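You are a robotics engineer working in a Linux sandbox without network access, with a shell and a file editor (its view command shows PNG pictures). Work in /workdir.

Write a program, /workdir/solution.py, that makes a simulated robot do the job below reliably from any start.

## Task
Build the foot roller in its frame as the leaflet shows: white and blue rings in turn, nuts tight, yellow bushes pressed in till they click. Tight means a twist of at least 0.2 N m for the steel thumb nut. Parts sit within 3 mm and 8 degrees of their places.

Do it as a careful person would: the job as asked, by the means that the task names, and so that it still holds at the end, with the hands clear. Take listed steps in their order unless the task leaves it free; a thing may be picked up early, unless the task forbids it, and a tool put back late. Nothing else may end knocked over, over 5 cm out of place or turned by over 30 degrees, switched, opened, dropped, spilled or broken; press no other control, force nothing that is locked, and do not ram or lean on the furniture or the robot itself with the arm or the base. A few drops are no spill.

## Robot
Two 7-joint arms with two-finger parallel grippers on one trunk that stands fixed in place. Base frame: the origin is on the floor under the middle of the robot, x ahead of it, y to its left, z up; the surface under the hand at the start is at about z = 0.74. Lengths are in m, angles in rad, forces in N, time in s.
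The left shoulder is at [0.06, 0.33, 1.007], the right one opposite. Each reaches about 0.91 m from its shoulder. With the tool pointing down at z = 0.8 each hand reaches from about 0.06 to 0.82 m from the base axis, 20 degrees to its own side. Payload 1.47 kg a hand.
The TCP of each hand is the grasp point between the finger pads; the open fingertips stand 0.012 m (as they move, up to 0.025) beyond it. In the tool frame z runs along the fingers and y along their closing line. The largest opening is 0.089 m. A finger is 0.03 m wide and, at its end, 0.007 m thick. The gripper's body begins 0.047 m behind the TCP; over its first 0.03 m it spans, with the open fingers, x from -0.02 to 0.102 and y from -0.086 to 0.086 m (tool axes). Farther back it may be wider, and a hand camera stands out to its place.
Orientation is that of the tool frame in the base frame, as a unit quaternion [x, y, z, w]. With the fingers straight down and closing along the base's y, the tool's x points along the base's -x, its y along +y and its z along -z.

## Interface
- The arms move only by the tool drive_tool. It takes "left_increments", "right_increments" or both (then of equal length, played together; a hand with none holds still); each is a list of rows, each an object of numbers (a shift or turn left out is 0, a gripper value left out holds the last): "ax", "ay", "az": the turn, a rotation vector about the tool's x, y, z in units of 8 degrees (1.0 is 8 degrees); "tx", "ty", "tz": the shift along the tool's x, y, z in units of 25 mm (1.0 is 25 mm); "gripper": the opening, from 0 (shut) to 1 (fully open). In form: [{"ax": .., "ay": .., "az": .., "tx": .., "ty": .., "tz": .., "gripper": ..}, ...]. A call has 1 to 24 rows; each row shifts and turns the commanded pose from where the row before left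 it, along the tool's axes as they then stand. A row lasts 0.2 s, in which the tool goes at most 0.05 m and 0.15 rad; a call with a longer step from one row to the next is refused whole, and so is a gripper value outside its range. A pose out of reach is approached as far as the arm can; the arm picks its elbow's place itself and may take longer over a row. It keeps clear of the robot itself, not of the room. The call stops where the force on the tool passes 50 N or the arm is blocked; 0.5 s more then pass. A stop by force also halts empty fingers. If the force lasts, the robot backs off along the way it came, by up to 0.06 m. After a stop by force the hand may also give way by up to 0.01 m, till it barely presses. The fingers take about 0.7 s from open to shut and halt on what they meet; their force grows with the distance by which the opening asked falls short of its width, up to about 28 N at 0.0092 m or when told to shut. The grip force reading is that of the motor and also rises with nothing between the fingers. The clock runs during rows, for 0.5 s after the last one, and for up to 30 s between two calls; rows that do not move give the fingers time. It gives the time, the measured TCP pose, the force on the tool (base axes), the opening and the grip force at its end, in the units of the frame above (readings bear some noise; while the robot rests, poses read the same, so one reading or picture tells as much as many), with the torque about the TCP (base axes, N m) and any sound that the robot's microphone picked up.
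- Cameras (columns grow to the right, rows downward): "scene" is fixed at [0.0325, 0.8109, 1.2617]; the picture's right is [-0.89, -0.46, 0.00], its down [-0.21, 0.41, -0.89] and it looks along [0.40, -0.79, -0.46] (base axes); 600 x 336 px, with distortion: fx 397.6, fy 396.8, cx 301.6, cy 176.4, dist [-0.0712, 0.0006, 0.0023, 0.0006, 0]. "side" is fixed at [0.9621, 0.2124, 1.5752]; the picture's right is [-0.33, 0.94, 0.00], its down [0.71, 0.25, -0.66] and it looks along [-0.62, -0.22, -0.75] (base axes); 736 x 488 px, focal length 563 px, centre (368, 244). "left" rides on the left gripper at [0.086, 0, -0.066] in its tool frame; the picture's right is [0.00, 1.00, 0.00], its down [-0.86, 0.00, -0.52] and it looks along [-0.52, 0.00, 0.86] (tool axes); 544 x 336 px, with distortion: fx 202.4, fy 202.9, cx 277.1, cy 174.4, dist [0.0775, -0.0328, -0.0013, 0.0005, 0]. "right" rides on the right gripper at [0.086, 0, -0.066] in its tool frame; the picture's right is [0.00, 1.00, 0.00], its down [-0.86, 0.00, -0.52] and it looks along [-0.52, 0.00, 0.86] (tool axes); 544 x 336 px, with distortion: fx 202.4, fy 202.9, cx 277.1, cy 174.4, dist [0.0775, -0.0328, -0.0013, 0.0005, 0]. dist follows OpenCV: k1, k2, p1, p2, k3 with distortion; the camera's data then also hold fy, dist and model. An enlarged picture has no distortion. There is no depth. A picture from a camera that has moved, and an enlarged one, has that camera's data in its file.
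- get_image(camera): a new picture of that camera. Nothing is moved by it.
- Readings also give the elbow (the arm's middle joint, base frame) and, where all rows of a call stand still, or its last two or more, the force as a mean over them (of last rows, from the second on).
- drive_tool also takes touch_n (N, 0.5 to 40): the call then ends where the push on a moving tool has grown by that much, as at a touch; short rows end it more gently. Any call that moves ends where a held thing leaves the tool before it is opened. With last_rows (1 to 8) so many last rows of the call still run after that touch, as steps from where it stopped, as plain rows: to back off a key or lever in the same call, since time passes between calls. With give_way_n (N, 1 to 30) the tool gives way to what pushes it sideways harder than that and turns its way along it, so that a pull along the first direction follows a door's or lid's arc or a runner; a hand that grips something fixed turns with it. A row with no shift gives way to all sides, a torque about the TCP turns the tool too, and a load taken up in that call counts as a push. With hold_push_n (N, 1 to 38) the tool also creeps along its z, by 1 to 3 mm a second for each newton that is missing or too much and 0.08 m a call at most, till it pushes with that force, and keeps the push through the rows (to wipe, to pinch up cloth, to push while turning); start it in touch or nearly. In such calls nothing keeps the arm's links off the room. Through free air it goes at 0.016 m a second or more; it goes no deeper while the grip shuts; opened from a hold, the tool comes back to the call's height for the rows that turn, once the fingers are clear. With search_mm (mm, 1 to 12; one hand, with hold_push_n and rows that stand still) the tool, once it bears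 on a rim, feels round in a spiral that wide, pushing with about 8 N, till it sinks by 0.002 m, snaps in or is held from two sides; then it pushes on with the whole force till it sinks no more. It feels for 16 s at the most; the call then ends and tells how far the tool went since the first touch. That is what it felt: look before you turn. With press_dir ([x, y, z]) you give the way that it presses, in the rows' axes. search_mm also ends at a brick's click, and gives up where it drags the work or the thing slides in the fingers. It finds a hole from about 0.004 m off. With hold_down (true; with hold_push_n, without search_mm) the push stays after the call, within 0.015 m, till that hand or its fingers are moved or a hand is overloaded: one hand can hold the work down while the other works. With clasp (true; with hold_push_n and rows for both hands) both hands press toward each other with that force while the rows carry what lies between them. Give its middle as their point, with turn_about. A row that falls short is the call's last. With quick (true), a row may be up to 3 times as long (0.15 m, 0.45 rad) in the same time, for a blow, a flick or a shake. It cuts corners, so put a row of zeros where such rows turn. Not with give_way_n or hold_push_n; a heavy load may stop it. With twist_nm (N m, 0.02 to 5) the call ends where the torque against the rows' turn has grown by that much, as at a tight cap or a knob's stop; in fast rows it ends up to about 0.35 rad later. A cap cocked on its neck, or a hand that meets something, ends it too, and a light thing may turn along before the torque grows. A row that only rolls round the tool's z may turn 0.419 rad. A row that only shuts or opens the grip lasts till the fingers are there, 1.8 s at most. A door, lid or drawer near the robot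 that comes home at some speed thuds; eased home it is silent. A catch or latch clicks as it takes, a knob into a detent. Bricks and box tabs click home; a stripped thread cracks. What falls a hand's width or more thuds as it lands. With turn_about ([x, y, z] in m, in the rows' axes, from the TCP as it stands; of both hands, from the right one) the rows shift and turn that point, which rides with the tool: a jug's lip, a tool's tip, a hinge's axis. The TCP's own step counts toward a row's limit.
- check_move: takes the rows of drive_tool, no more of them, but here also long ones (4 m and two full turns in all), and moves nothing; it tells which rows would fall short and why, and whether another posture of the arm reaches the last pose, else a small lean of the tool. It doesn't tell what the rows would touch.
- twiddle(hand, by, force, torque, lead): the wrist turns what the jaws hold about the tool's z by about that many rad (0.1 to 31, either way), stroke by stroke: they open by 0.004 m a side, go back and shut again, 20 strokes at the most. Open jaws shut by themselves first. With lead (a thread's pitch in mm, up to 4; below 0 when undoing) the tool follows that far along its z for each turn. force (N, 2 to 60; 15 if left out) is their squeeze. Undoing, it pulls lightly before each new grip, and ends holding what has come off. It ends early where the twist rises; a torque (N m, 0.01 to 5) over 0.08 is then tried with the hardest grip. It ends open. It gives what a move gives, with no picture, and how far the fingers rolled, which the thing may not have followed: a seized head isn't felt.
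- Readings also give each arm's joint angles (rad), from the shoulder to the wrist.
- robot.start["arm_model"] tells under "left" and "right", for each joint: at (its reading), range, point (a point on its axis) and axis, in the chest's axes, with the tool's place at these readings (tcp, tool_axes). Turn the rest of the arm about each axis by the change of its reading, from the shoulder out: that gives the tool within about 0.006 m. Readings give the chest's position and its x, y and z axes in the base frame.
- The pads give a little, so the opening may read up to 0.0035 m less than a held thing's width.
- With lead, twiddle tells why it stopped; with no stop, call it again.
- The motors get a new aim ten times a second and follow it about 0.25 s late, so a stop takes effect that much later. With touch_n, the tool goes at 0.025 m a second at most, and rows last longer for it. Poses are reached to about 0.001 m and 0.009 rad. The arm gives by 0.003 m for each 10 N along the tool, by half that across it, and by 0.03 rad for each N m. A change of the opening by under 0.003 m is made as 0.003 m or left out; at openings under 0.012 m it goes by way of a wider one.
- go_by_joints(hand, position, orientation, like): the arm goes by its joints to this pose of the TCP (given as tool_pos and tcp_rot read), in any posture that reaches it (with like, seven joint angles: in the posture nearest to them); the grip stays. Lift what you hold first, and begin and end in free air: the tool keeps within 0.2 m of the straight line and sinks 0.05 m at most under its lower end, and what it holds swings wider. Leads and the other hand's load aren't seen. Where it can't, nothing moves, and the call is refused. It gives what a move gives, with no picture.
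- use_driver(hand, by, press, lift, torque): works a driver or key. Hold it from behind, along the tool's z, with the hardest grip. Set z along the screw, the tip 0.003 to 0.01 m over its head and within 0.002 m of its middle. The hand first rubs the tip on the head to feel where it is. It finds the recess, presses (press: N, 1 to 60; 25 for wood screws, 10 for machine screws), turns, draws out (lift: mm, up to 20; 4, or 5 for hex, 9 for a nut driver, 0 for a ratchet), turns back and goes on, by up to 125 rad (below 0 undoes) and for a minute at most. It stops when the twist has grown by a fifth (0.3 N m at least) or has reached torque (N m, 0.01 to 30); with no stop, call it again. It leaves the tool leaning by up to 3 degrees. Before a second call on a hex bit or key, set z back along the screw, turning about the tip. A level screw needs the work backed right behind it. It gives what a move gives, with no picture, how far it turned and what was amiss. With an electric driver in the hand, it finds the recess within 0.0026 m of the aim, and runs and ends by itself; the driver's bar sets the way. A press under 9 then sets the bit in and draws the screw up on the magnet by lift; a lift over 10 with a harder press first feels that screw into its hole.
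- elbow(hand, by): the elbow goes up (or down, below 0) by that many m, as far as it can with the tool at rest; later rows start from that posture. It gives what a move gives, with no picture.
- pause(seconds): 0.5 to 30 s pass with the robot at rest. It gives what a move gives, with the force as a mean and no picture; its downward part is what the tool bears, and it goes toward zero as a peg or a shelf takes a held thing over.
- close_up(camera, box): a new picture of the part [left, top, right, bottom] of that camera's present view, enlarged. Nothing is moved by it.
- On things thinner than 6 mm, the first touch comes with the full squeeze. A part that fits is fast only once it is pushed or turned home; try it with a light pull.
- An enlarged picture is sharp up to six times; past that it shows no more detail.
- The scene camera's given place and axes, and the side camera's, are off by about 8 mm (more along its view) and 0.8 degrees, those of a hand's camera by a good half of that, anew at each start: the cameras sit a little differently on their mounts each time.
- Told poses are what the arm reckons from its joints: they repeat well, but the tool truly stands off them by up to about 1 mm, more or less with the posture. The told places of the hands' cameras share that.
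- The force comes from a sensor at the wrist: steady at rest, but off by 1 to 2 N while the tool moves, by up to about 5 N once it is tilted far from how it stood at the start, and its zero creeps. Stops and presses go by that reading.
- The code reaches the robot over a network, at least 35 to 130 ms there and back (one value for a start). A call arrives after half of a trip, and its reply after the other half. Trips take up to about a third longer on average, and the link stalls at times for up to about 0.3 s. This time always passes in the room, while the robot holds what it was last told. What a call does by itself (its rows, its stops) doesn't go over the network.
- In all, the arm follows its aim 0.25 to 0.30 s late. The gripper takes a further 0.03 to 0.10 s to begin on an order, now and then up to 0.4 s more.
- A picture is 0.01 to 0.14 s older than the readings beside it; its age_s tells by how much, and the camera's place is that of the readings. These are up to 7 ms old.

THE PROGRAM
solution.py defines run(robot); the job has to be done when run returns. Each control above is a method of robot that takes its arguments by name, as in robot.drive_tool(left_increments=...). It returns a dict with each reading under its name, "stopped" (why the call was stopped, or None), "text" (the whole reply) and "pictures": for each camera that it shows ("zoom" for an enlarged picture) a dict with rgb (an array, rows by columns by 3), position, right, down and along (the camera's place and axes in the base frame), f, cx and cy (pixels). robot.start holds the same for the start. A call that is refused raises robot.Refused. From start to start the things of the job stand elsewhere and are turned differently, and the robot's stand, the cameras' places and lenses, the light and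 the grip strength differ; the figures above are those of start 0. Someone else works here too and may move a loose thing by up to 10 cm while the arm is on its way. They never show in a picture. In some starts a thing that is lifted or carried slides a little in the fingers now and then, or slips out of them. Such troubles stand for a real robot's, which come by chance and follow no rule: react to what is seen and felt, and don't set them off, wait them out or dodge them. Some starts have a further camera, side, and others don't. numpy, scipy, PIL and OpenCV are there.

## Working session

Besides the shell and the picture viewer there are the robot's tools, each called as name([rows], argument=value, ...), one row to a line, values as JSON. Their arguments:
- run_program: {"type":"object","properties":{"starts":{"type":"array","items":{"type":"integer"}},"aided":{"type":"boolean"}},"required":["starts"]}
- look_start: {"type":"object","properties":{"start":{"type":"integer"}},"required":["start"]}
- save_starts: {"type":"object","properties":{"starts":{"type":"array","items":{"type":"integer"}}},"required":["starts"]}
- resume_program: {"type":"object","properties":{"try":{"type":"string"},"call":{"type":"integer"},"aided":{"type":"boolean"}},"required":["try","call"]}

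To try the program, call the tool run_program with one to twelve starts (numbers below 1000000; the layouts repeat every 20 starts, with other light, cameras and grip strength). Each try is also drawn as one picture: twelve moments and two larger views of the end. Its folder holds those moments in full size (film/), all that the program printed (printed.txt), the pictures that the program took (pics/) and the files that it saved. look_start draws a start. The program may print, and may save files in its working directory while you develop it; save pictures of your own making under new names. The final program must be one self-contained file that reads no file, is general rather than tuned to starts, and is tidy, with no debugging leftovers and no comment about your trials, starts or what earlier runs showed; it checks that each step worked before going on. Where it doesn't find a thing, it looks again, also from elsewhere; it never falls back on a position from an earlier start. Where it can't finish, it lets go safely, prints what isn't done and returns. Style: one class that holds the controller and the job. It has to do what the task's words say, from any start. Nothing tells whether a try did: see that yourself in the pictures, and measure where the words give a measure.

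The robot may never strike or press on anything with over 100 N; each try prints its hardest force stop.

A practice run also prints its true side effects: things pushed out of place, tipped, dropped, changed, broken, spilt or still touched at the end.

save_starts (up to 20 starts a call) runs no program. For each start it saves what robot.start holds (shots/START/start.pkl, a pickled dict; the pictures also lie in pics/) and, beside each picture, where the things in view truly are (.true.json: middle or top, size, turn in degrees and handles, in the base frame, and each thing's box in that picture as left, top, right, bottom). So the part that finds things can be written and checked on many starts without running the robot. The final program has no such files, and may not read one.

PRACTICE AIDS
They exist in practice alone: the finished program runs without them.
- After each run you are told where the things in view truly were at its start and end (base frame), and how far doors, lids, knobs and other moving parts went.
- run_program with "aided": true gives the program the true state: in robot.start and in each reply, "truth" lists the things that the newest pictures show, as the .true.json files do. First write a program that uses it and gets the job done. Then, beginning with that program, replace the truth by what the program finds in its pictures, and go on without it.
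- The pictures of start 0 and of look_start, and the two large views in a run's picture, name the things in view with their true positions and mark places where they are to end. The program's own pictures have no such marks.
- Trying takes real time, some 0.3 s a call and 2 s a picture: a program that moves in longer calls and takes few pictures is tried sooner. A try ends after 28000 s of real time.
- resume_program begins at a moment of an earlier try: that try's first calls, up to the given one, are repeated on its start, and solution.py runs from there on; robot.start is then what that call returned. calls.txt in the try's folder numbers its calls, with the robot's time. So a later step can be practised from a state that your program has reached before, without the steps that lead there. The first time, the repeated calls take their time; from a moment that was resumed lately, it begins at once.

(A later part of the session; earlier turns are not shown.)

View /workdir/dev/m0.png

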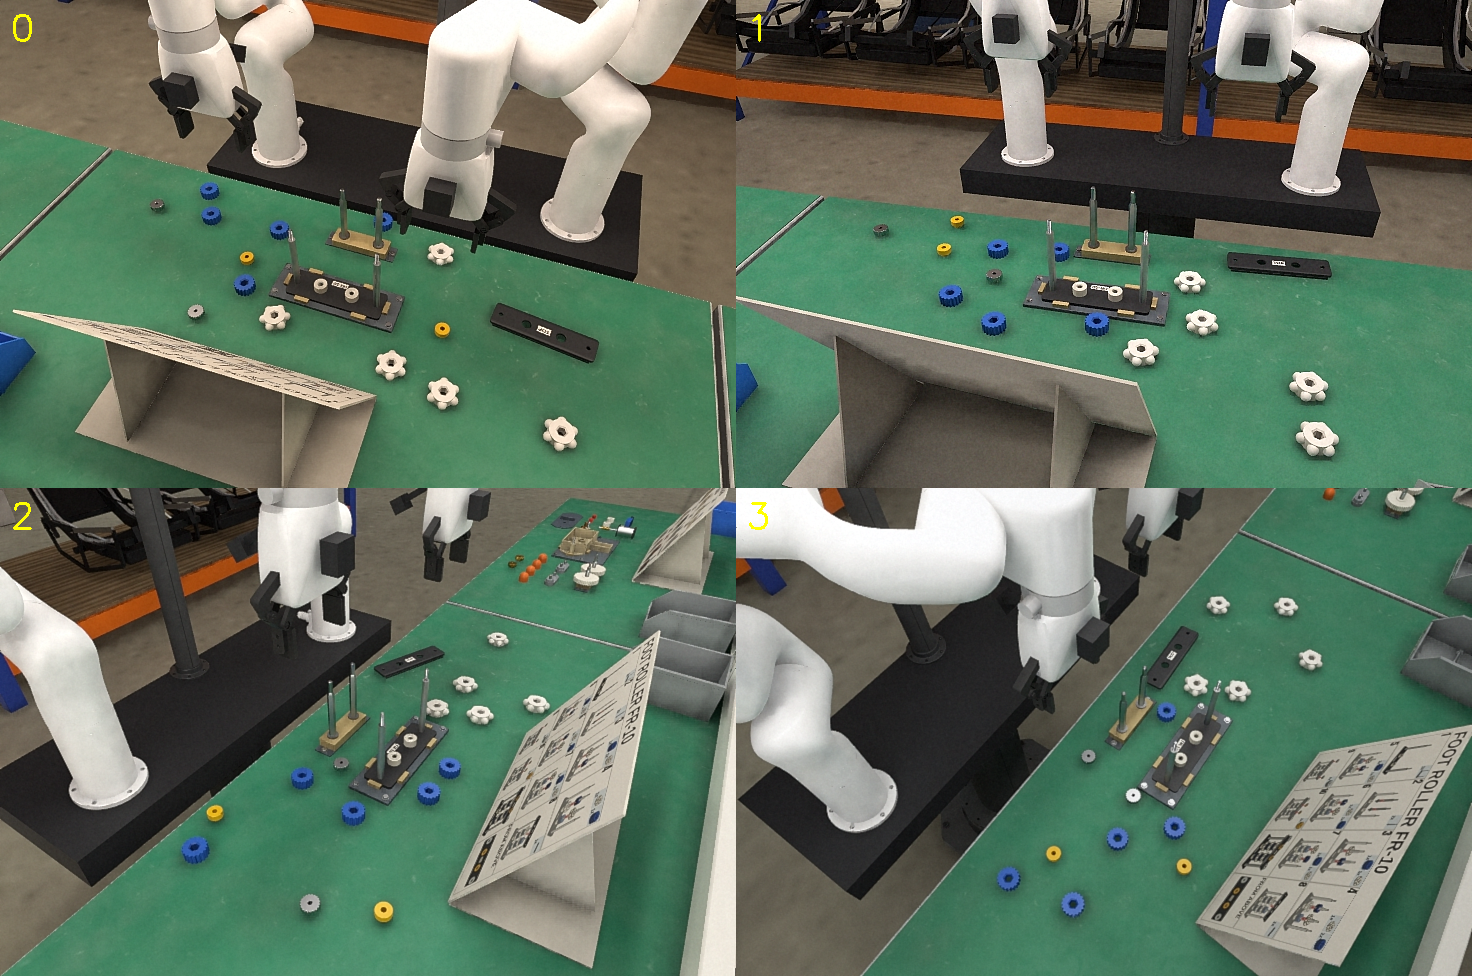

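View /workdir/dev/m1.png

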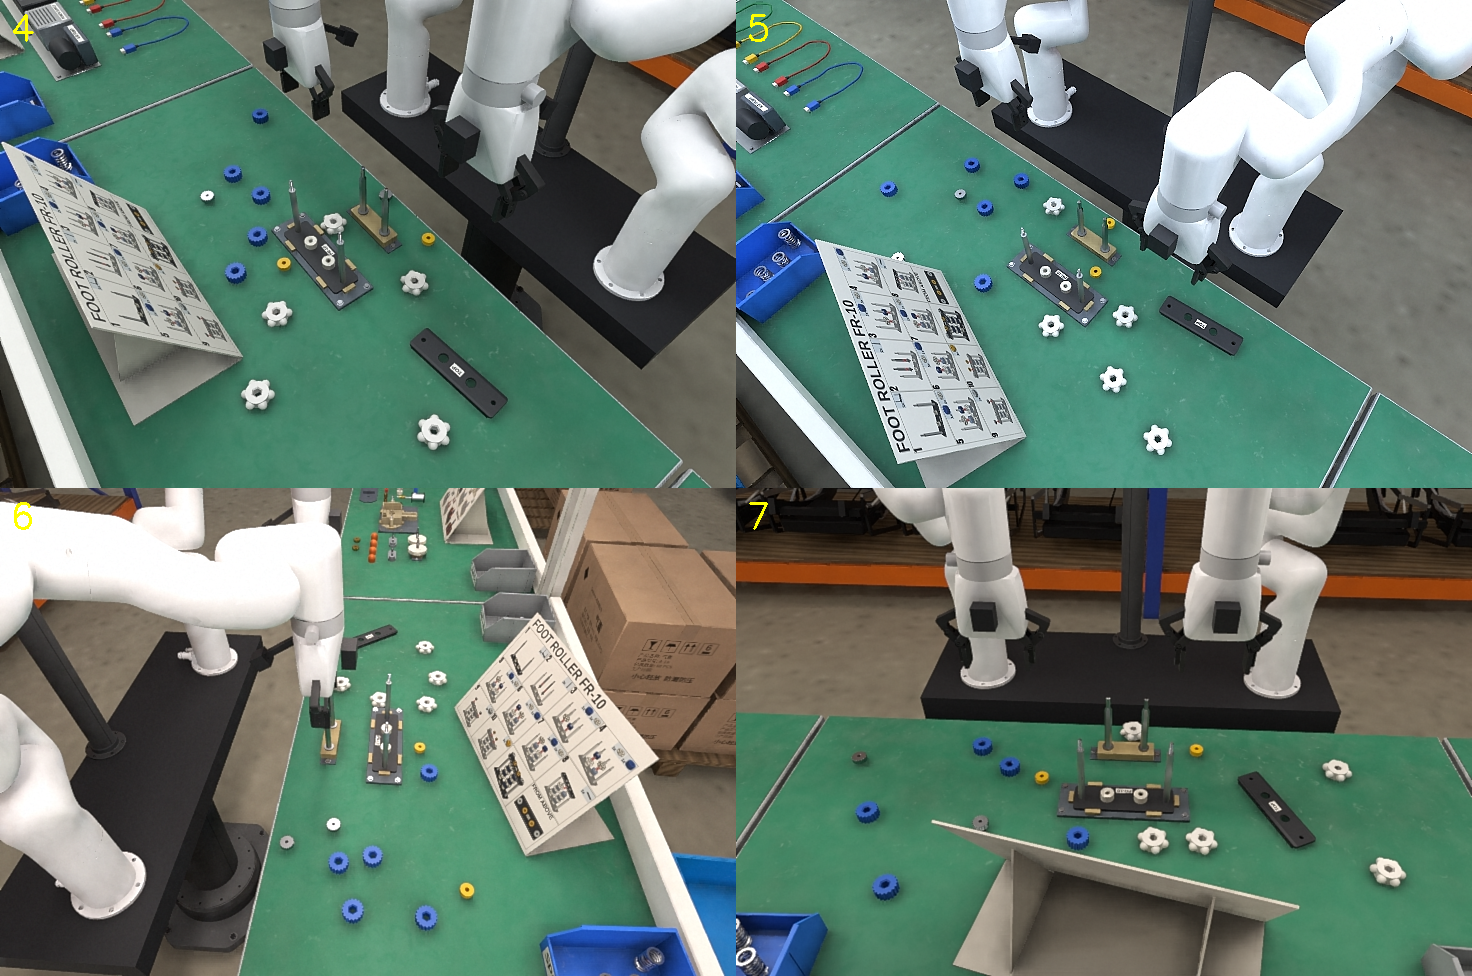

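```bash
cd /workdir; cat > dev/base.py <<'E'
import numpy as np, cv2, json, pickle
from scipy.spatial.transform import Rotation as Rot
DOWN=np.array([[-1.,0,0],[0,1,0],[0,0,-1]])
def Rz(a): return Rot.from_euler('z',a).as_matrix()
def Ry(a): return Rot.from_euler('y',a).as_matrix()
def Rx(a): return Rot.from_euler('x',a).as_matrix()
class B:
    def __init__(s,robot):
        s.r=robot; s.last=robot.start; s.n=0
    def pose(s,h):
        return np.array(s.last[h+'_tool_pos']), Rot.from_quat(s.last[h+'_tcp_rot']).as_matrix()
    def rows(s,h,p,R,step=0.04,ang=0.14,grip=None):
        p0,R0=s.pose(h)
        rv=Rot.from_matrix(R0.T@R).as_rotvec(); d=np.array(p)-p0
        n=max(1,int(np.ceil(np.linalg.norm(d)/step)),int(np.ceil(np.linalg.norm(rv)/ang)))
        out=[];Rc=R0
        for i in range(n):
            t=Rc.T@d/n/0.025; a=rv/n/np.radians(8)
            row=dict(tx=t[0],ty=t[1],tz=t[2],ax=a[0],ay=a[1],az=a[2])
            if grip is not None: row['gripper']=grip
            out.append({k:float(v) for k,v in row.items()}); Rc=Rc@Rot.from_rotvec(rv/n).as_matrix()
        return out
    def drive(s,h,rows,**k):
        for i in range(0,len(rows),24):
            s.last=s.r.drive_tool(**{h+'_increments':rows[i:i+24]},**k)
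            if s.last['stopped']: print('stopped',s.last['stopped']); break
        return s.last
    def go(s,h,p,R,**k):
        r=s.drive(h,s.rows(h,p,R,**k)); print('go',h,np.round(p,4),'->',r[h+'_tool_pos'],'t',r['time'], list(r['pictures']))
    def zoom(s,c,box,name):
        r=s.r.close_up(camera=c,box=list(box)); p=r['pictures']['zoom']
        cv2.imwrite(name+'.png',p['rgb'][:,:,::-1]); pickle.dump(p,open(name+'.pkl','wb'))
        print(name,p['rgb'].shape,{k:v for k,v in p.items() if k!='rgb'}, r.get('time'))
        return p
    def img(s,c,name):
        r=s.r.get_image(camera=c); p=r['pictures'][c]
        cv2.imwrite(name+'.png',p['rgb'][:,:,::-1]); pickle.dump(p,open(name+'.pkl','wb'))
        return p
E
cat dev/base.py > solution.py; cat >> solution.py <<'E'
def run(robot):
    b=B(robot)
    print([m for m in dir(robot) if not m.startswith('_')])
    b.go('left',[0.35,0.3,1.1],DOWN)
    b.go('right',[0.52,-0.15,1.02],Ry(-0.45)@DOWN,grip=1)
    print(b.last['text'])
    b.img('right','leaf')
    b.zoom('right',[136,60,408,260],'leafz')
    for i in range(3):
        for j in range(3):
            b.zoom('right',[120+100*i,40+80*j,240+100*i,140+80*j],f'leaf{i}{j}')
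E
```

```text
(no output)
```

run_program(starts=[0])

```text
start 0: the program ran to its end; ended at 4 s after 13 calls; force stops 0; side effects: none; picture: runs/002_start0/film.png
truly, at the start (base frame, m): hexagon shaft middle [0.275, -0.015, 0.815], turned -90.0 degrees; knobbed ring middle [0.488, -0.132, 0.749], turned -122.0 degrees; ribbed ring middle [0.243, -0.406, 0.749], turned -174.0 degrees; knobbed ring middle [0.508, 0.088, 0.749], turned 133.0 degrees; ribbed ring middle [0.204, -0.029, 0.749], turned -101.0 degrees; knobbed ring middle [0.531, 0.363, 0.749], turned 121.0 degrees; hexagon shaft middle [0.275, -0.085, 0.815], turned -90.0 degrees; ribbed ring middle [0.307, -0.364, 0.749], turned 50.0 degrees; knobbed ring middle [0.247, 0.103, 0.749], turned 70.0 degrees; ribbed ring middle [0.442, -0.216, 0.749], turned -68.0 degrees; knobbed ring middle [0.527, 0.181, 0.749], turned 70.0 degrees; ribbed ring middle [0.296, -0.216, 0.749], turned -44.0 degrees; side plate middle [0.356, 0.314, 0.745], turned -97.0 degrees; flanged bush middle [0.415, 0.149, 0.748], turned 54.0 degrees; steel thumb nut middle [0.525, -0.267, 0.747], turned -94.0 degrees; flanged bush middle [0.384, -0.241, 0.748], turned -35.0 degrees
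truly, at the end (base frame, m): hexagon shaft middle [0.275, -0.015, 0.815], turned -90.0 degrees; knobbed ring middle [0.488, -0.132, 0.749], turned -122.0 degrees; ribbed ring middle [0.243, -0.406, 0.749], turned -174.0 degrees; knobbed ring middle [0.508, 0.088, 0.749], turned 133.0 degrees; ribbed ring middle [0.204, -0.029, 0.749], turned -101.0 degrees; knobbed ring middle [0.531, 0.363, 0.749], turned 121.0 degrees; hexagon shaft middle [0.275, -0.085, 0.815], turned -90.0 degrees; ribbed ring middle [0.307, -0.364, 0.749], turned 50.0 degrees; knobbed ring middle [0.247, 0.103, 0.749], turned 70.0 degrees; ribbed ring middle [0.442, -0.216, 0.749], turned -68.0 degrees; knobbed ring middle [0.527, 0.181, 0.749], turned 70.0 degrees; ribbed ring middle [0.296, -0.216, 0.749], turned -44.0 degrees; side plate middle [0.356, 0.314, 0.745], turned -97.0 degrees; flanged bush middle [0.415, 0.149, 0.748], turned 54.0 degrees; steel thumb nut middle [0.525, -0.267, 0.747], turned -94.0 degrees; flanged bush middle [0.384, -0.241, 0.748], turned -35.0 degrees
4, -5.505e-01]), 'f': 343.5, 'cx': 280.1, 'cy': 189.3, 'age_s': 0.085} None
leaf00 (333, 544, 3) {'position': array([ 0.4133, -0.1498,  1.0431]), 'right': array([-8.0e-04,  1.0e+00, -1.5e-03]), 'down': array([0.5504, 0.0016, 0.8349]), 'along': array([ 8.349e-01, -2.000e-04, -5.504e-01]), 'f': 694.1, 'cx': 594.5, 'cy': 446.0, 'age_s': 0.065} None
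leaf01 (333, 544, 3) {'position': array([ 0.4133, -0.1498,  1.0431]), 'right': array([-0.001 ,  1.    , -0.0014]), 'down': array([0.5503, 0.0017, 0.835 ]), 'along': array([ 8.350e-01,  1.000e-04, -5.503e-01]), 'f': 680.2, 'cx': 589.5, 'cy': 180.7, 'age_s': 0.088} None
leaf02 (333, 544, 3) {'position': array([ 0.4133, -0.1498,  1.0431]), 'right': array([-0.0011,  1.    , -0.0013]), 'down': array([0.5502, 0.0016, 0.835 ]), 'along': array([ 8.350e-01,  2.000e-04, -5.502e-01]), 'f': 690.2, 'cx': 593.2, 'cy': -85.1, 'age_s': 0.092} None
leaf10 (333, 544, 3) {'position': array([ 0.4133, -0.1498,  1.0431]), 'right': array([-0.0012,  1.    , -0.0012]), 'down': array([0.5502, 0.0016, 0.835 ]), 'along': array([ 8.350e-01,  3.000e-04, -5.502e-01]), 'f': 699.3, 'cx': 262.2, 'cy': 450.0, 'age_s': 0.081} None
leaf11 (333, 544, 3) {'position': array([ 0.4133, -0.1498,  1.0431]), 'right': array([-0.0013,  1.    , -0.0012]), 'down': array([0.5502, 0.0016, 0.835 ]), 'along': array([ 8.350e-01,  4.000e-04, -5.502e-01]), 'f': 679.0, 'cx': 262.5, 'cy': 180.7, 'age_s': 0.095} None
leaf12 (333, 544, 3) {'position': array([ 0.4132, -0.1498,  1.0431]), 'right': array([-0.0013,  1.    , -0.0011]), 'down': array([0.5502, 0.0016, 0.835 ]), 'along': array([ 8.350e-01,  5.000e-04, -5.502e-01]), 'f': 692.8, 'cx': 262.3, 'cy': -86.9, 'age_s': 0.075} None
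leaf20 (333, 544, 3) {'position': array([ 0.4132, -0.1498,  1.0431]), 'right': array([-0.0014,  1.    , -0.001 ]), 'down': array([0.5502, 0.0016, 0.835 ]), 'along': array([ 8.350e-01,  6.000e-04, -5.502e-01]), 'f': 694.1, 'cx': -68.7, 'cy': 445.7, 'age_s': 0.064} None
leaf21 (333, 544, 3) {'position': array([ 0.4132, -0.1498,  1.0431]), 'right': array([-0.0014,  1.    , -0.001 ]), 'down': array([0.5502, 0.0016, 0.835 ]), 'along': array([ 8.350e-01,  6.000e-04, -5.502e-01]), 'f': 680.8, 'cx': -64.1, 'cy': 180.5, 'age_s': 0.078} None
leaf22 (333, 544, 3) {'position': array([ 0.4132, -0.1498,  1.0431]), 'right': array([-0.0014,  1.    , -0.001 ]), 'down': array([0.5502, 0.0015, 0.835 ]), 'along': array([ 8.351e-01,  6.000e-04, -5.502e-01]), 'f': 690.9, 'cx': -67.7, 'cy': -84.8, 'age_s': 0.068} None
```

```bash
cd /workdir; ls -R runs/002_start0 | head -80; head -c 3000 runs/002_start0/printed.txt; cat runs/002_start0/calls.txt
```

```text
runs/002_start0:
calls.txt
film
film.png
leaf.pkl
leaf.png
leaf00.pkl
leaf00.png
leaf01.pkl
leaf01.png
leaf02.pkl
leaf02.png
leaf10.pkl
leaf10.png
leaf11.pkl
leaf11.png
leaf12.pkl
leaf12.png
leaf20.pkl
leaf20.png
leaf21.pkl
leaf21.png
leaf22.pkl
leaf22.png
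leafz.pkl
leafz.png
pics
printed.txt
solution.py

runs/002_start0/film:
00_0s.png
01_0s.png
02_0s.png
03_0s.png
04_0s.png
05_0s.png
06_4s.png
07_4s.png
08_4s.png
09_4s.png
10_4s.png
11_4s.png

runs/002_start0/pics:
000_left.json
000_left.png
000_right.json
000_right.png
000_scene.json
000_scene.png
000_side.json
000_side.png
003_right.json
003_right.png
004_zoom.json
004_zoom.png
005_zoom.json
005_zoom.png
006_zoom.json
006_zoom.png
007_zoom.json
007_zoom.png
008_zoom.json
008_zoom.png
009_zoom.json
009_zoom.png
010_zoom.json
010_zoom.png
011_zoom.json
011_zoom.png
012_zoom.json
012_zoom.png
013_zoom.json
013_zoom.png
['Refused', 'start']
go left [0.35 0.3  1.1 ] -> [0.3504, 0.3004, 1.1003] t 1.8 []
go right [ 0.52 -0.15  1.02] -> [0.5197, -0.1507, 1.0198] t 3.5 []
time: 3.5
left_tool_pos: [0.3503, 0.2999, 1.0998]
left_tcp_rot: [-0.001, 1.0, 0.0, 0.0]
left_ft_force: [0.1, 0.0, 0.0]
left_moment: [0.0, 0.01, -0.01]
left_finger_gap: 0.0888
left_gripper_force: 0.0
left_joint angles: [0.74, -0.703, -0.408, 2.201, -0.26, 1.6, -2.728]
left_elbow: [-0.0389, 0.4481, 1.262]
right_tool_pos: [0.5197, -0.1507, 1.0198]
right_tcp_rot: [-0.001, 0.976, -0.001, 0.219]
right_ft_force: [-0.2, -0.2, 0.2]
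right_moment: [0.03, -0.04, 0.02]
right_finger_gap: 0.0888
right_gripper_force: 0.0
right_joint angles: [1.391, -0.347, -0.874, 2.236, -0.66, 0.831, -2.267]
right_elbow: [0.088, -0.404, 1.2939]
right joints allow a turn about the tool's z of: [5.585, -1.047]
chest position: [0.0001, 0.0002, 1.0069]
chest axes: [[1.0, 0.0001, 0.0], [-0.0001, 1.0, -0.0001], [0.0, 0.0001, 1.0]]
leafz (333, 544, 3) {'position': array([ 0.4134, -0.1498,  1.0431]), 'right': array([-6.0e-04,  1.0e+00, -1.6e-03]), 'down': array([0.5505, 0.0016, 0.8348]), 'along': array([ 8.348e-01, -4.000e-04, -5.505e-01]), 'f': 343.5, 'cx': 280.1, 'cy': 189.3, 'age_s': 0.085} None
leaf00 (333, 544, 3) {'position': array([ 0.4133, -0.1498,  1.0431]), 'right': array([-8.0e-04,  1.0e+00, -1.5e-03]), 'down': array([0.5504, 0.0016, 0.8349]), 'along': array([ 8.349e-01, -2.000e-04, -5.504e-01]), 'f': 694.1, 'cx': 594.5, 'cy': 446.0, 'age_s': 0.065} None
leaf01 (333, 544, 3) {'position': array([ 0.4133, -0.1498,  1.0431]), 'right': array([-0.001 ,  1.    , -0.0014]), 'down': array([0.5503, 0.0017, 0.835 ]), 'along': array([ 8.350e-01,  1.000e-04, -5.503e-01]), 'f': 680.2, 'cx': 589.5, 'cy': 180.7, 'age_s': 0.088} None
leaf02 (333, 544, 3) {'position': array([ 0.4133, -0.1498,  1.0431]), 'right': array([-0.0011,  1.    , -0.0013]), 'down': array([0.5502, 0.0016, 0.835 ]), 'along': array([ 8.350e-01,  2.000e-04, -5.502e-01]), 'f': 690.2, 'cx': 593.2, 'cy': -85.1, 'age_s': 0.092} None
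leaf10 (333, 544, 3) {'position': array([ 0.4133, -0.1498,  1.0431]), 'right': array([-0.0012,  1.    , -0.0012]), 'down': array([0.5502, 0.0016, 0.835 ]), 'along': array([ 8.350e-01,  3.000e-04, -5.502e-01]), 'f': 699.3, 'cx': 262.2, 'cy': 450.0, 'age_s': 0.081} None
leaf11 (333, 544, 3) {'position': array([ 0.4133, -0.1498,  1.0431]), 'right': array([-0.0013,  1.    , -0.0012]), 'down': array([0.5502, 0.0016, 0.835 ]), 'along': array([ 8.350e-01,  4.000e-04, -5.502e-01]), 'f': 679.0, 'cx': 262.5, 'cy': 180.7, 'age_s': 0.095} None
leaf12 (333, 544, 3) {'position': array([ 0.4132, -0.1498,  1.0431]), 'right': array([-0.0013,  1.    , -0.0011]), 'down': array([0.5502, 0.0016, 0.835 ]), 'along': array([ 8.350e-01,  5.000e-04, -5.502e-01]), 'f': 692.8, 'cx': 262.3, 'cy': -86.9, 'age_s': 0.075} None
leaf20 (333, 544, 3) {'position': array([ 0.4132, -0.1498,  1.0431]), 'right': array([-0.0014,  1.    , -0.001 ]), 'down': array([0.5502, 0.0016, 0.835 ]), '1 1.8 s drive_tool
2 3.5 s drive_tool
3 3.5 s get_image
4 3.7 s close_up
5 3.8 s close_up
6 3.9 s close_up
7 3.9 s close_up
8 4.0 s close_up
9 4.1 s close_up
10 4.2 s close_up
11 4.3 s close_up
12 4.4 s close_up
13 4.5 s close_up
```

View /workdir/runs/002_start0/film.png

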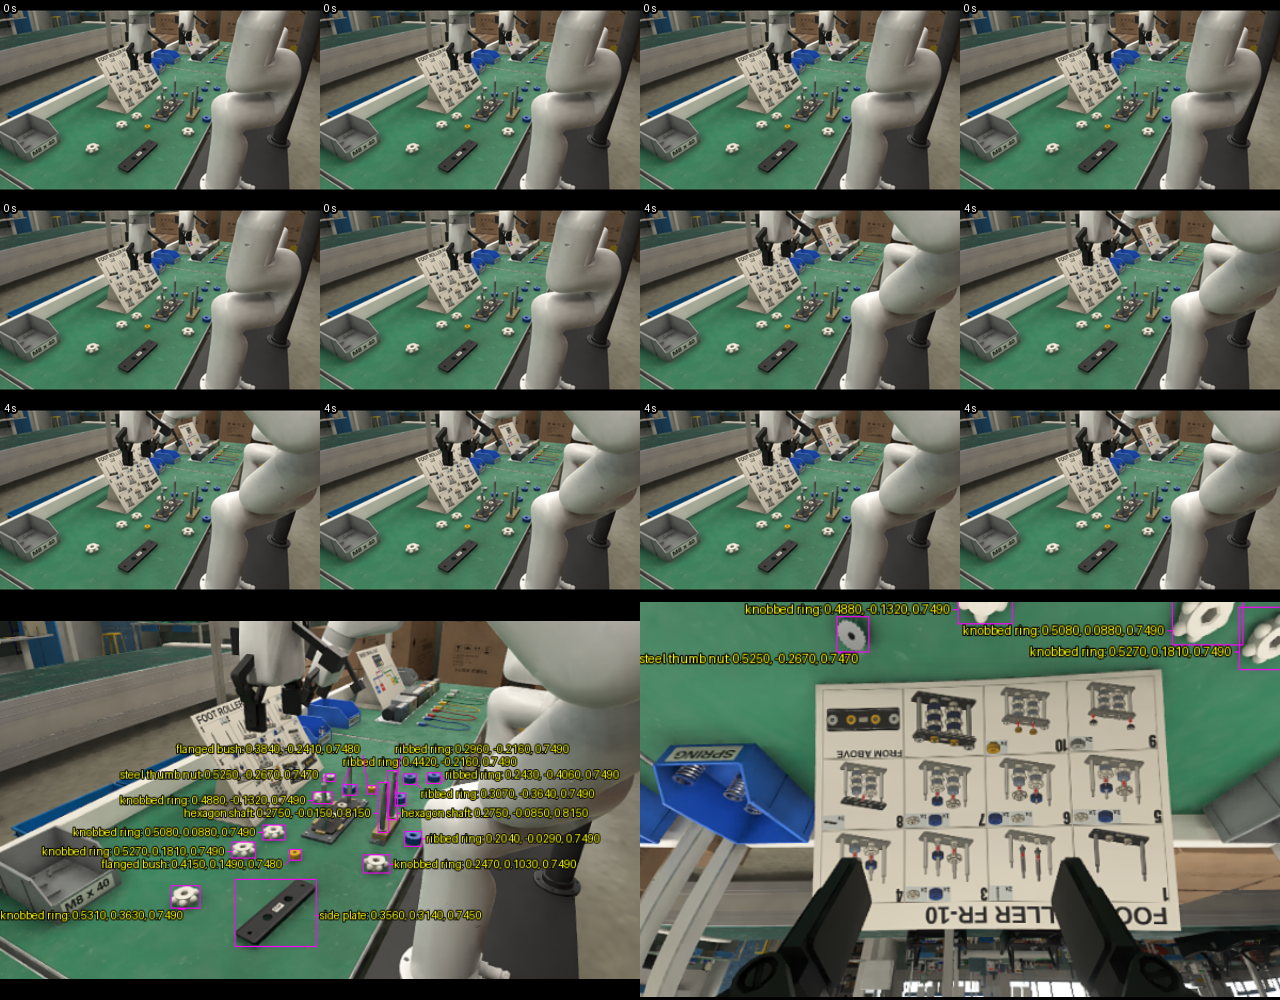

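```bash
cd /workdir; cat > dev/stitch.py <<'E'
import pickle, numpy as np, cv2, glob, sys
ps=[pickle.load(open(f,'rb')) for f in sorted(glob.glob('runs/002_start0/leaf[0-9][0-9].pkl'))]
F=1000;W,H=1800,1400;cx,cy=850,650
out=np.zeros((H,W,3),np.uint8)
for p in ps:
    s=F/p['f']
    M=np.array([[s,0,cx-s*p['cx']],[0,s,cy-s*p['cy']]])
    w=cv2.warpAffine(p['rgb'],M,(W,H),flags=cv2.INTER_CUBIC); m=cv2.warpAffine(np.ones(p['rgb'].shape[:2],np.uint8),M,(W,H),flags=cv2.INTER_NEAREST)
    m=cv2.erode(m,np.ones((5,5),np.uint8))
    out[m>0]=w[m>0]
cv2.imwrite('dev/leaf.png',out[::-1,::-1,::-1][100:,150:])
E
python3 dev/stitch.py
```

```text
(no output)
```

View /workdir/dev/leaf.png

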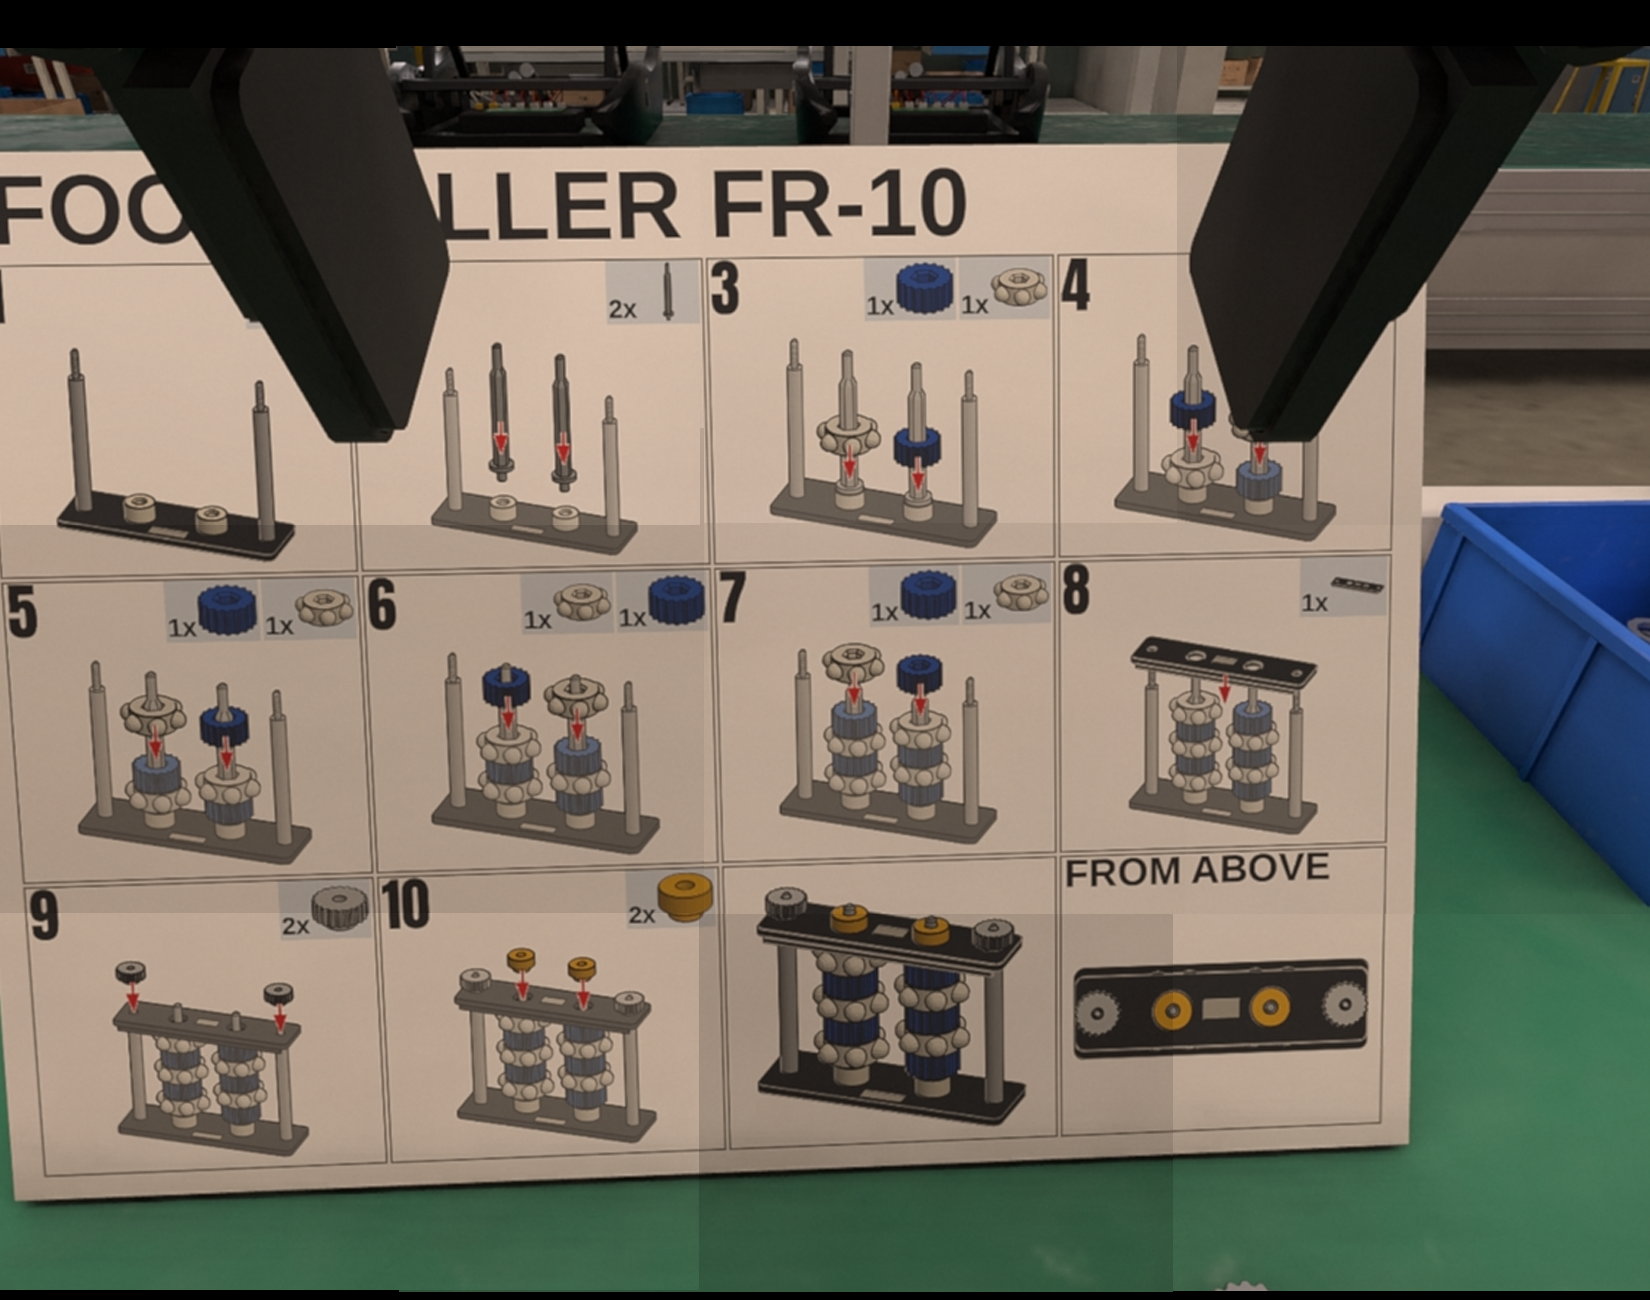

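```bash
cd /workdir; cat >> dev/base.py <<'E'
    def look(s,c,P,size,name):
        """zoom at world point P covering about size m vertically"""
        p,R=s.pose(c)
        C=p+R@np.array([0.086,0,-0.066]); A=R@np.array([[0,1,0],[-0.8566,0,-0.516],[-0.516,0,0.8566]]).T
        q=A.T@(np.array(P)-C); k=s.r.start['pictures'][c]
        uv=cv2.projectPoints(q[None],np.zeros(3),np.zeros(3),np.array([[k['f'],0,k['cx']],[0,k['fy'],k['cy']],[0,0,1]]),k['dist'])[0].ravel()
        h=max(56,size*k['f']/q[2])/2; w=h*544/333
        u=np.clip(uv[0],w,544-w); v=np.clip(uv[1],h,336-h)
        r=s.r.close_up(camera=c,box=[int(u-w),int(v-h),int(u+w),int(v+h)]); p=r['pictures']['zoom']
        cv2.imwrite(name+'.png',p['rgb'][:,:,::-1]); pickle.dump(p,open(name+'.pkl','wb'))
        return p
E
cat dev/base.py > solution.py; cat >> solution.py <<'E'
def run(robot):
    b=B(robot)
    b.go('left',[0.35,0.35,1.05],DOWN)
    b.go('right',[0.40,-0.05,1.05],DOWN)
    b.go('right',[0.46,-0.05,0.93],DOWN)
    b.img('right','a0')
    b.look('right',[0.39,-0.05,0.76],0.16,'a1')
    b.look('right',[0.39,-0.05,0.76],0.06,'a2')
    b.go('right',[0.36,-0.05,0.93],DOWN)
    b.img('right','b0')
    b.look('right',[0.275,-0.085,0.88],0.03,'b1')
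    b.look('right',[0.275,-0.05,0.76],0.08,'b2')
    b.look('right',[0.39,-0.05,0.76],0.06,'b3')
    b.go('right',[0.36,-0.25,0.93],DOWN)
    b.go('right',[0.33,-0.20,0.86],Rz(1.0)@DOWN)
    b.img('right','c0')
    b.look('right',[0.39,-0.125,0.87],0.05,'c1')
    b.look('right',[0.275,-0.085,0.865],0.05,'c2')
    b.look('right',[0.275,-0.085,0.765],0.05,'c3')
    b.look('right',[0.39,-0.08,0.765],0.05,'c4')
    b.go('right',[0.36,-0.25,0.93],DOWN)
    b.go('right',[0.38,-0.22,0.80],DOWN)
    b.img('right','d0')
    b.look('right',[0.296,-0.216,0.75],0.05,'d1')
    b.look('right',[0.384,-0.241,0.75],0.04,'d2')
    b.look('right',[0.442,-0.216,0.75],0.05,'d3')
    b.go('right',[0.5,-0.267,0.80],DOWN)
    b.look('right',[0.525,-0.267,0.75],0.04,'e1')
    b.go('right',[0.5,-0.267,0.93],DOWN)
    b.go('right',[0.30,-0.47,0.82],DOWN)
    b.img('right','f0')
    b.go('left',[0.44,0.314,0.85],DOWN)
    b.img('left','g0')
    b.look('left',[0.356,0.314,0.75],0.12,'g1')
    b.go('left',[0.33,0.12,0.85],DOWN)
    b.look('left',[0.247,0.103,0.75],0.065,'h1')
    b.go('left',[0.45,0.18,0.80],DOWN)
    b.look('left',[0.527,0.181,0.75],0.065,'h2')
    b.go('left',[0.30,0.30,0.79],DOWN)
    b.look('left',[0.356,0.314,0.75],0.1,'h3')
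    b.look('left',[0.415,0.149,0.75],0.04,'h4')
E
cat > dev/tile.py <<'E'
import sys,cv2,numpy as np
# usage: tile.py out cols [r] files...
out=sys.argv[1]; cols=int(sys.argv[2]); fs=sys.argv[3:]
rot=False
if fs[0]=='r': rot=True; fs=fs[1:]
ims=[]
for f in fs:
    im=cv2.imread(f)
    if rot: im=im[::-1,::-1].copy()
    s=min(544/im.shape[1],336/im.shape[0]); im=cv2.resize(im,None,fx=s,fy=s,interpolation=cv2.INTER_AREA) if abs(s-1)>1e-3 else im
    c=np.zeros((336,544,3),np.uint8); c[:im.shape[0],:im.shape[1]]=im[:336,:544]
    cv2.putText(c,f.split('/')[-1][:-4],(4,16),0,0.55,(0,255,255),1); ims.append(c)
while len(ims)%cols: ims.append(np.zeros_like(ims[0]))
cv2.imwrite(out,np.vstack([np.hstack(ims[i:i+cols]) for i in range(0,len(ims),cols)]))
E
```

```text
(no output)
```

run_program(starts=[0])

```text
start 0: the program ran to its end; ended at 32 s after 39 calls; force stops 0; side effects: none; picture: runs/003_start0/film.png
truly, at the start (base frame, m): hexagon shaft middle [0.275, -0.015, 0.815], turned -90.0 degrees; knobbed ring middle [0.488, -0.132, 0.749], turned -122.0 degrees; ribbed ring middle [0.243, -0.406, 0.749], turned -174.0 degrees; knobbed ring middle [0.508, 0.088, 0.749], turned 133.0 degrees; ribbed ring middle [0.204, -0.029, 0.749], turned -101.0 degrees; knobbed ring middle [0.531, 0.363, 0.749], turned 121.0 degrees; hexagon shaft middle [0.275, -0.085, 0.815], turned -90.0 degrees; ribbed ring middle [0.307, -0.364, 0.749], turned 50.0 degrees; knobbed ring middle [0.247, 0.103, 0.749], turned 70.0 degrees; ribbed ring middle [0.442, -0.216, 0.749], turned -68.0 degrees; knobbed ring middle [0.527, 0.181, 0.749], turned 70.0 degrees; ribbed ring middle [0.296, -0.216, 0.749], turned -44.0 degrees; side plate middle [0.356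, 0.314, 0.745], turned -97.0 degrees; flanged bush middle [0.415, 0.149, 0.748], turned 54.0 degrees; steel thumb nut middle [0.525, -0.267, 0.747], turned -94.0 degrees; flanged bush middle [0.384, -0.241, 0.748], turned -35.0 degrees
truly, at the end (base frame, m): hexagon shaft middle [0.275, -0.015, 0.815], turned -90.0 degrees; knobbed ring middle [0.488, -0.132, 0.749], turned -122.0 degrees; ribbed ring middle [0.243, -0.406, 0.749], turned -174.0 degrees; knobbed ring middle [0.508, 0.088, 0.749], turned 133.0 degrees; ribbed ring middle [0.204, -0.029, 0.749], turned -101.0 degrees; knobbed ring middle [0.531, 0.363, 0.749], turned 121.0 degrees; hexagon shaft middle [0.275, -0.085, 0.815], turned -90.0 degrees; ribbed ring middle [0.307, -0.364, 0.749], turned 50.0 degrees; knobbed ring middle [0.247, 0.103, 0.749], turned 70.0 degrees; ribbed ring middle [0.442, -0.216, 0.749], turned -68.0 degrees; knobbed ring middle [0.527, 0.181, 0.749], turned 70.0 degrees; ribbed ring middle [0.296, -0.216, 0.749], turned -44.0 degrees; side plate middle [0.356, 0.314, 0.745], turned -97.0 degrees; flanged bush middle [0.415, 0.149, 0.748], turned 54.0 degrees; steel thumb nut middle [0.525, -0.267, 0.747], turned -94.0 degrees; flanged bush middle [0.384, -0.241, 0.748], turned -35.0 degrees
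go left [0.35 0.35 1.05] -> [0.3506, 0.3496, 1.0496] t 2.8 []
go right [ 0.4  -0.05  1.05] -> [0.4005, -0.0511, 1.0499] t 5.1 []
go right [ 0.46 -0.05  0.93] -> [0.4589, -0.0491, 0.9301] t 7.2 []
go right [ 0.36 -0.05  0.93] -> [0.3599, -0.0497, 0.9302] t 9.4 []
go right [ 0.36 -0.25  0.93] -> [0.3617, -0.2496, 0.9298] t 12.3 []
go right [ 0.33 -0.2   0.86] -> [0.329, -0.1999, 0.8603] t 14.5 []
go right [ 0.36 -0.25  0.93] -> [0.3605, -0.2509, 0.9294] t 17.1 []
go right [ 0.38 -0.22  0.8 ] -> [0.3794, -0.2209, 0.8002] t 19.3 []
go right [ 0.5   -0.267  0.8  ] -> [0.5002, -0.2663, 0.7998] t 21.0 []
go right [ 0.5   -0.267  0.93 ] -> [0.4986, -0.2668, 0.9306] t 22.5 []
go right [ 0.3  -0.47  0.82] -> [0.2996, -0.4698, 0.8194] t 24.8 []
go left [0.44  0.314 0.85 ] -> [0.4402, 0.3143, 0.8497] t 26.7 []
go left [0.33 0.12 0.85] -> [0.329, 0.1204, 0.8491] t 28.6 []
go left [0.45 0.18 0.8 ] -> [0.4504, 0.1805, 0.7994] t 30.2 []
go left [0.3  0.3  0.79] -> [0.2994, 0.2994, 0.7904] t 31.8 []
```

```bash
cd /workdir; R=$(ls -d runs/* | tail -1); echo $R; python3 dev/tile.py dev/t1.png 3 r $R/{a0,a1,a2,b0,b1,b2,b3,c0,c1,c2,c3,c4}.png;  python3 dev/tile.py dev/t2.png 3 r $R/{d0,d1,d2,d3,e1,f0,g0,g1,h1,h2,h3,h4}.png
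```

```text
runs/003_start0
```

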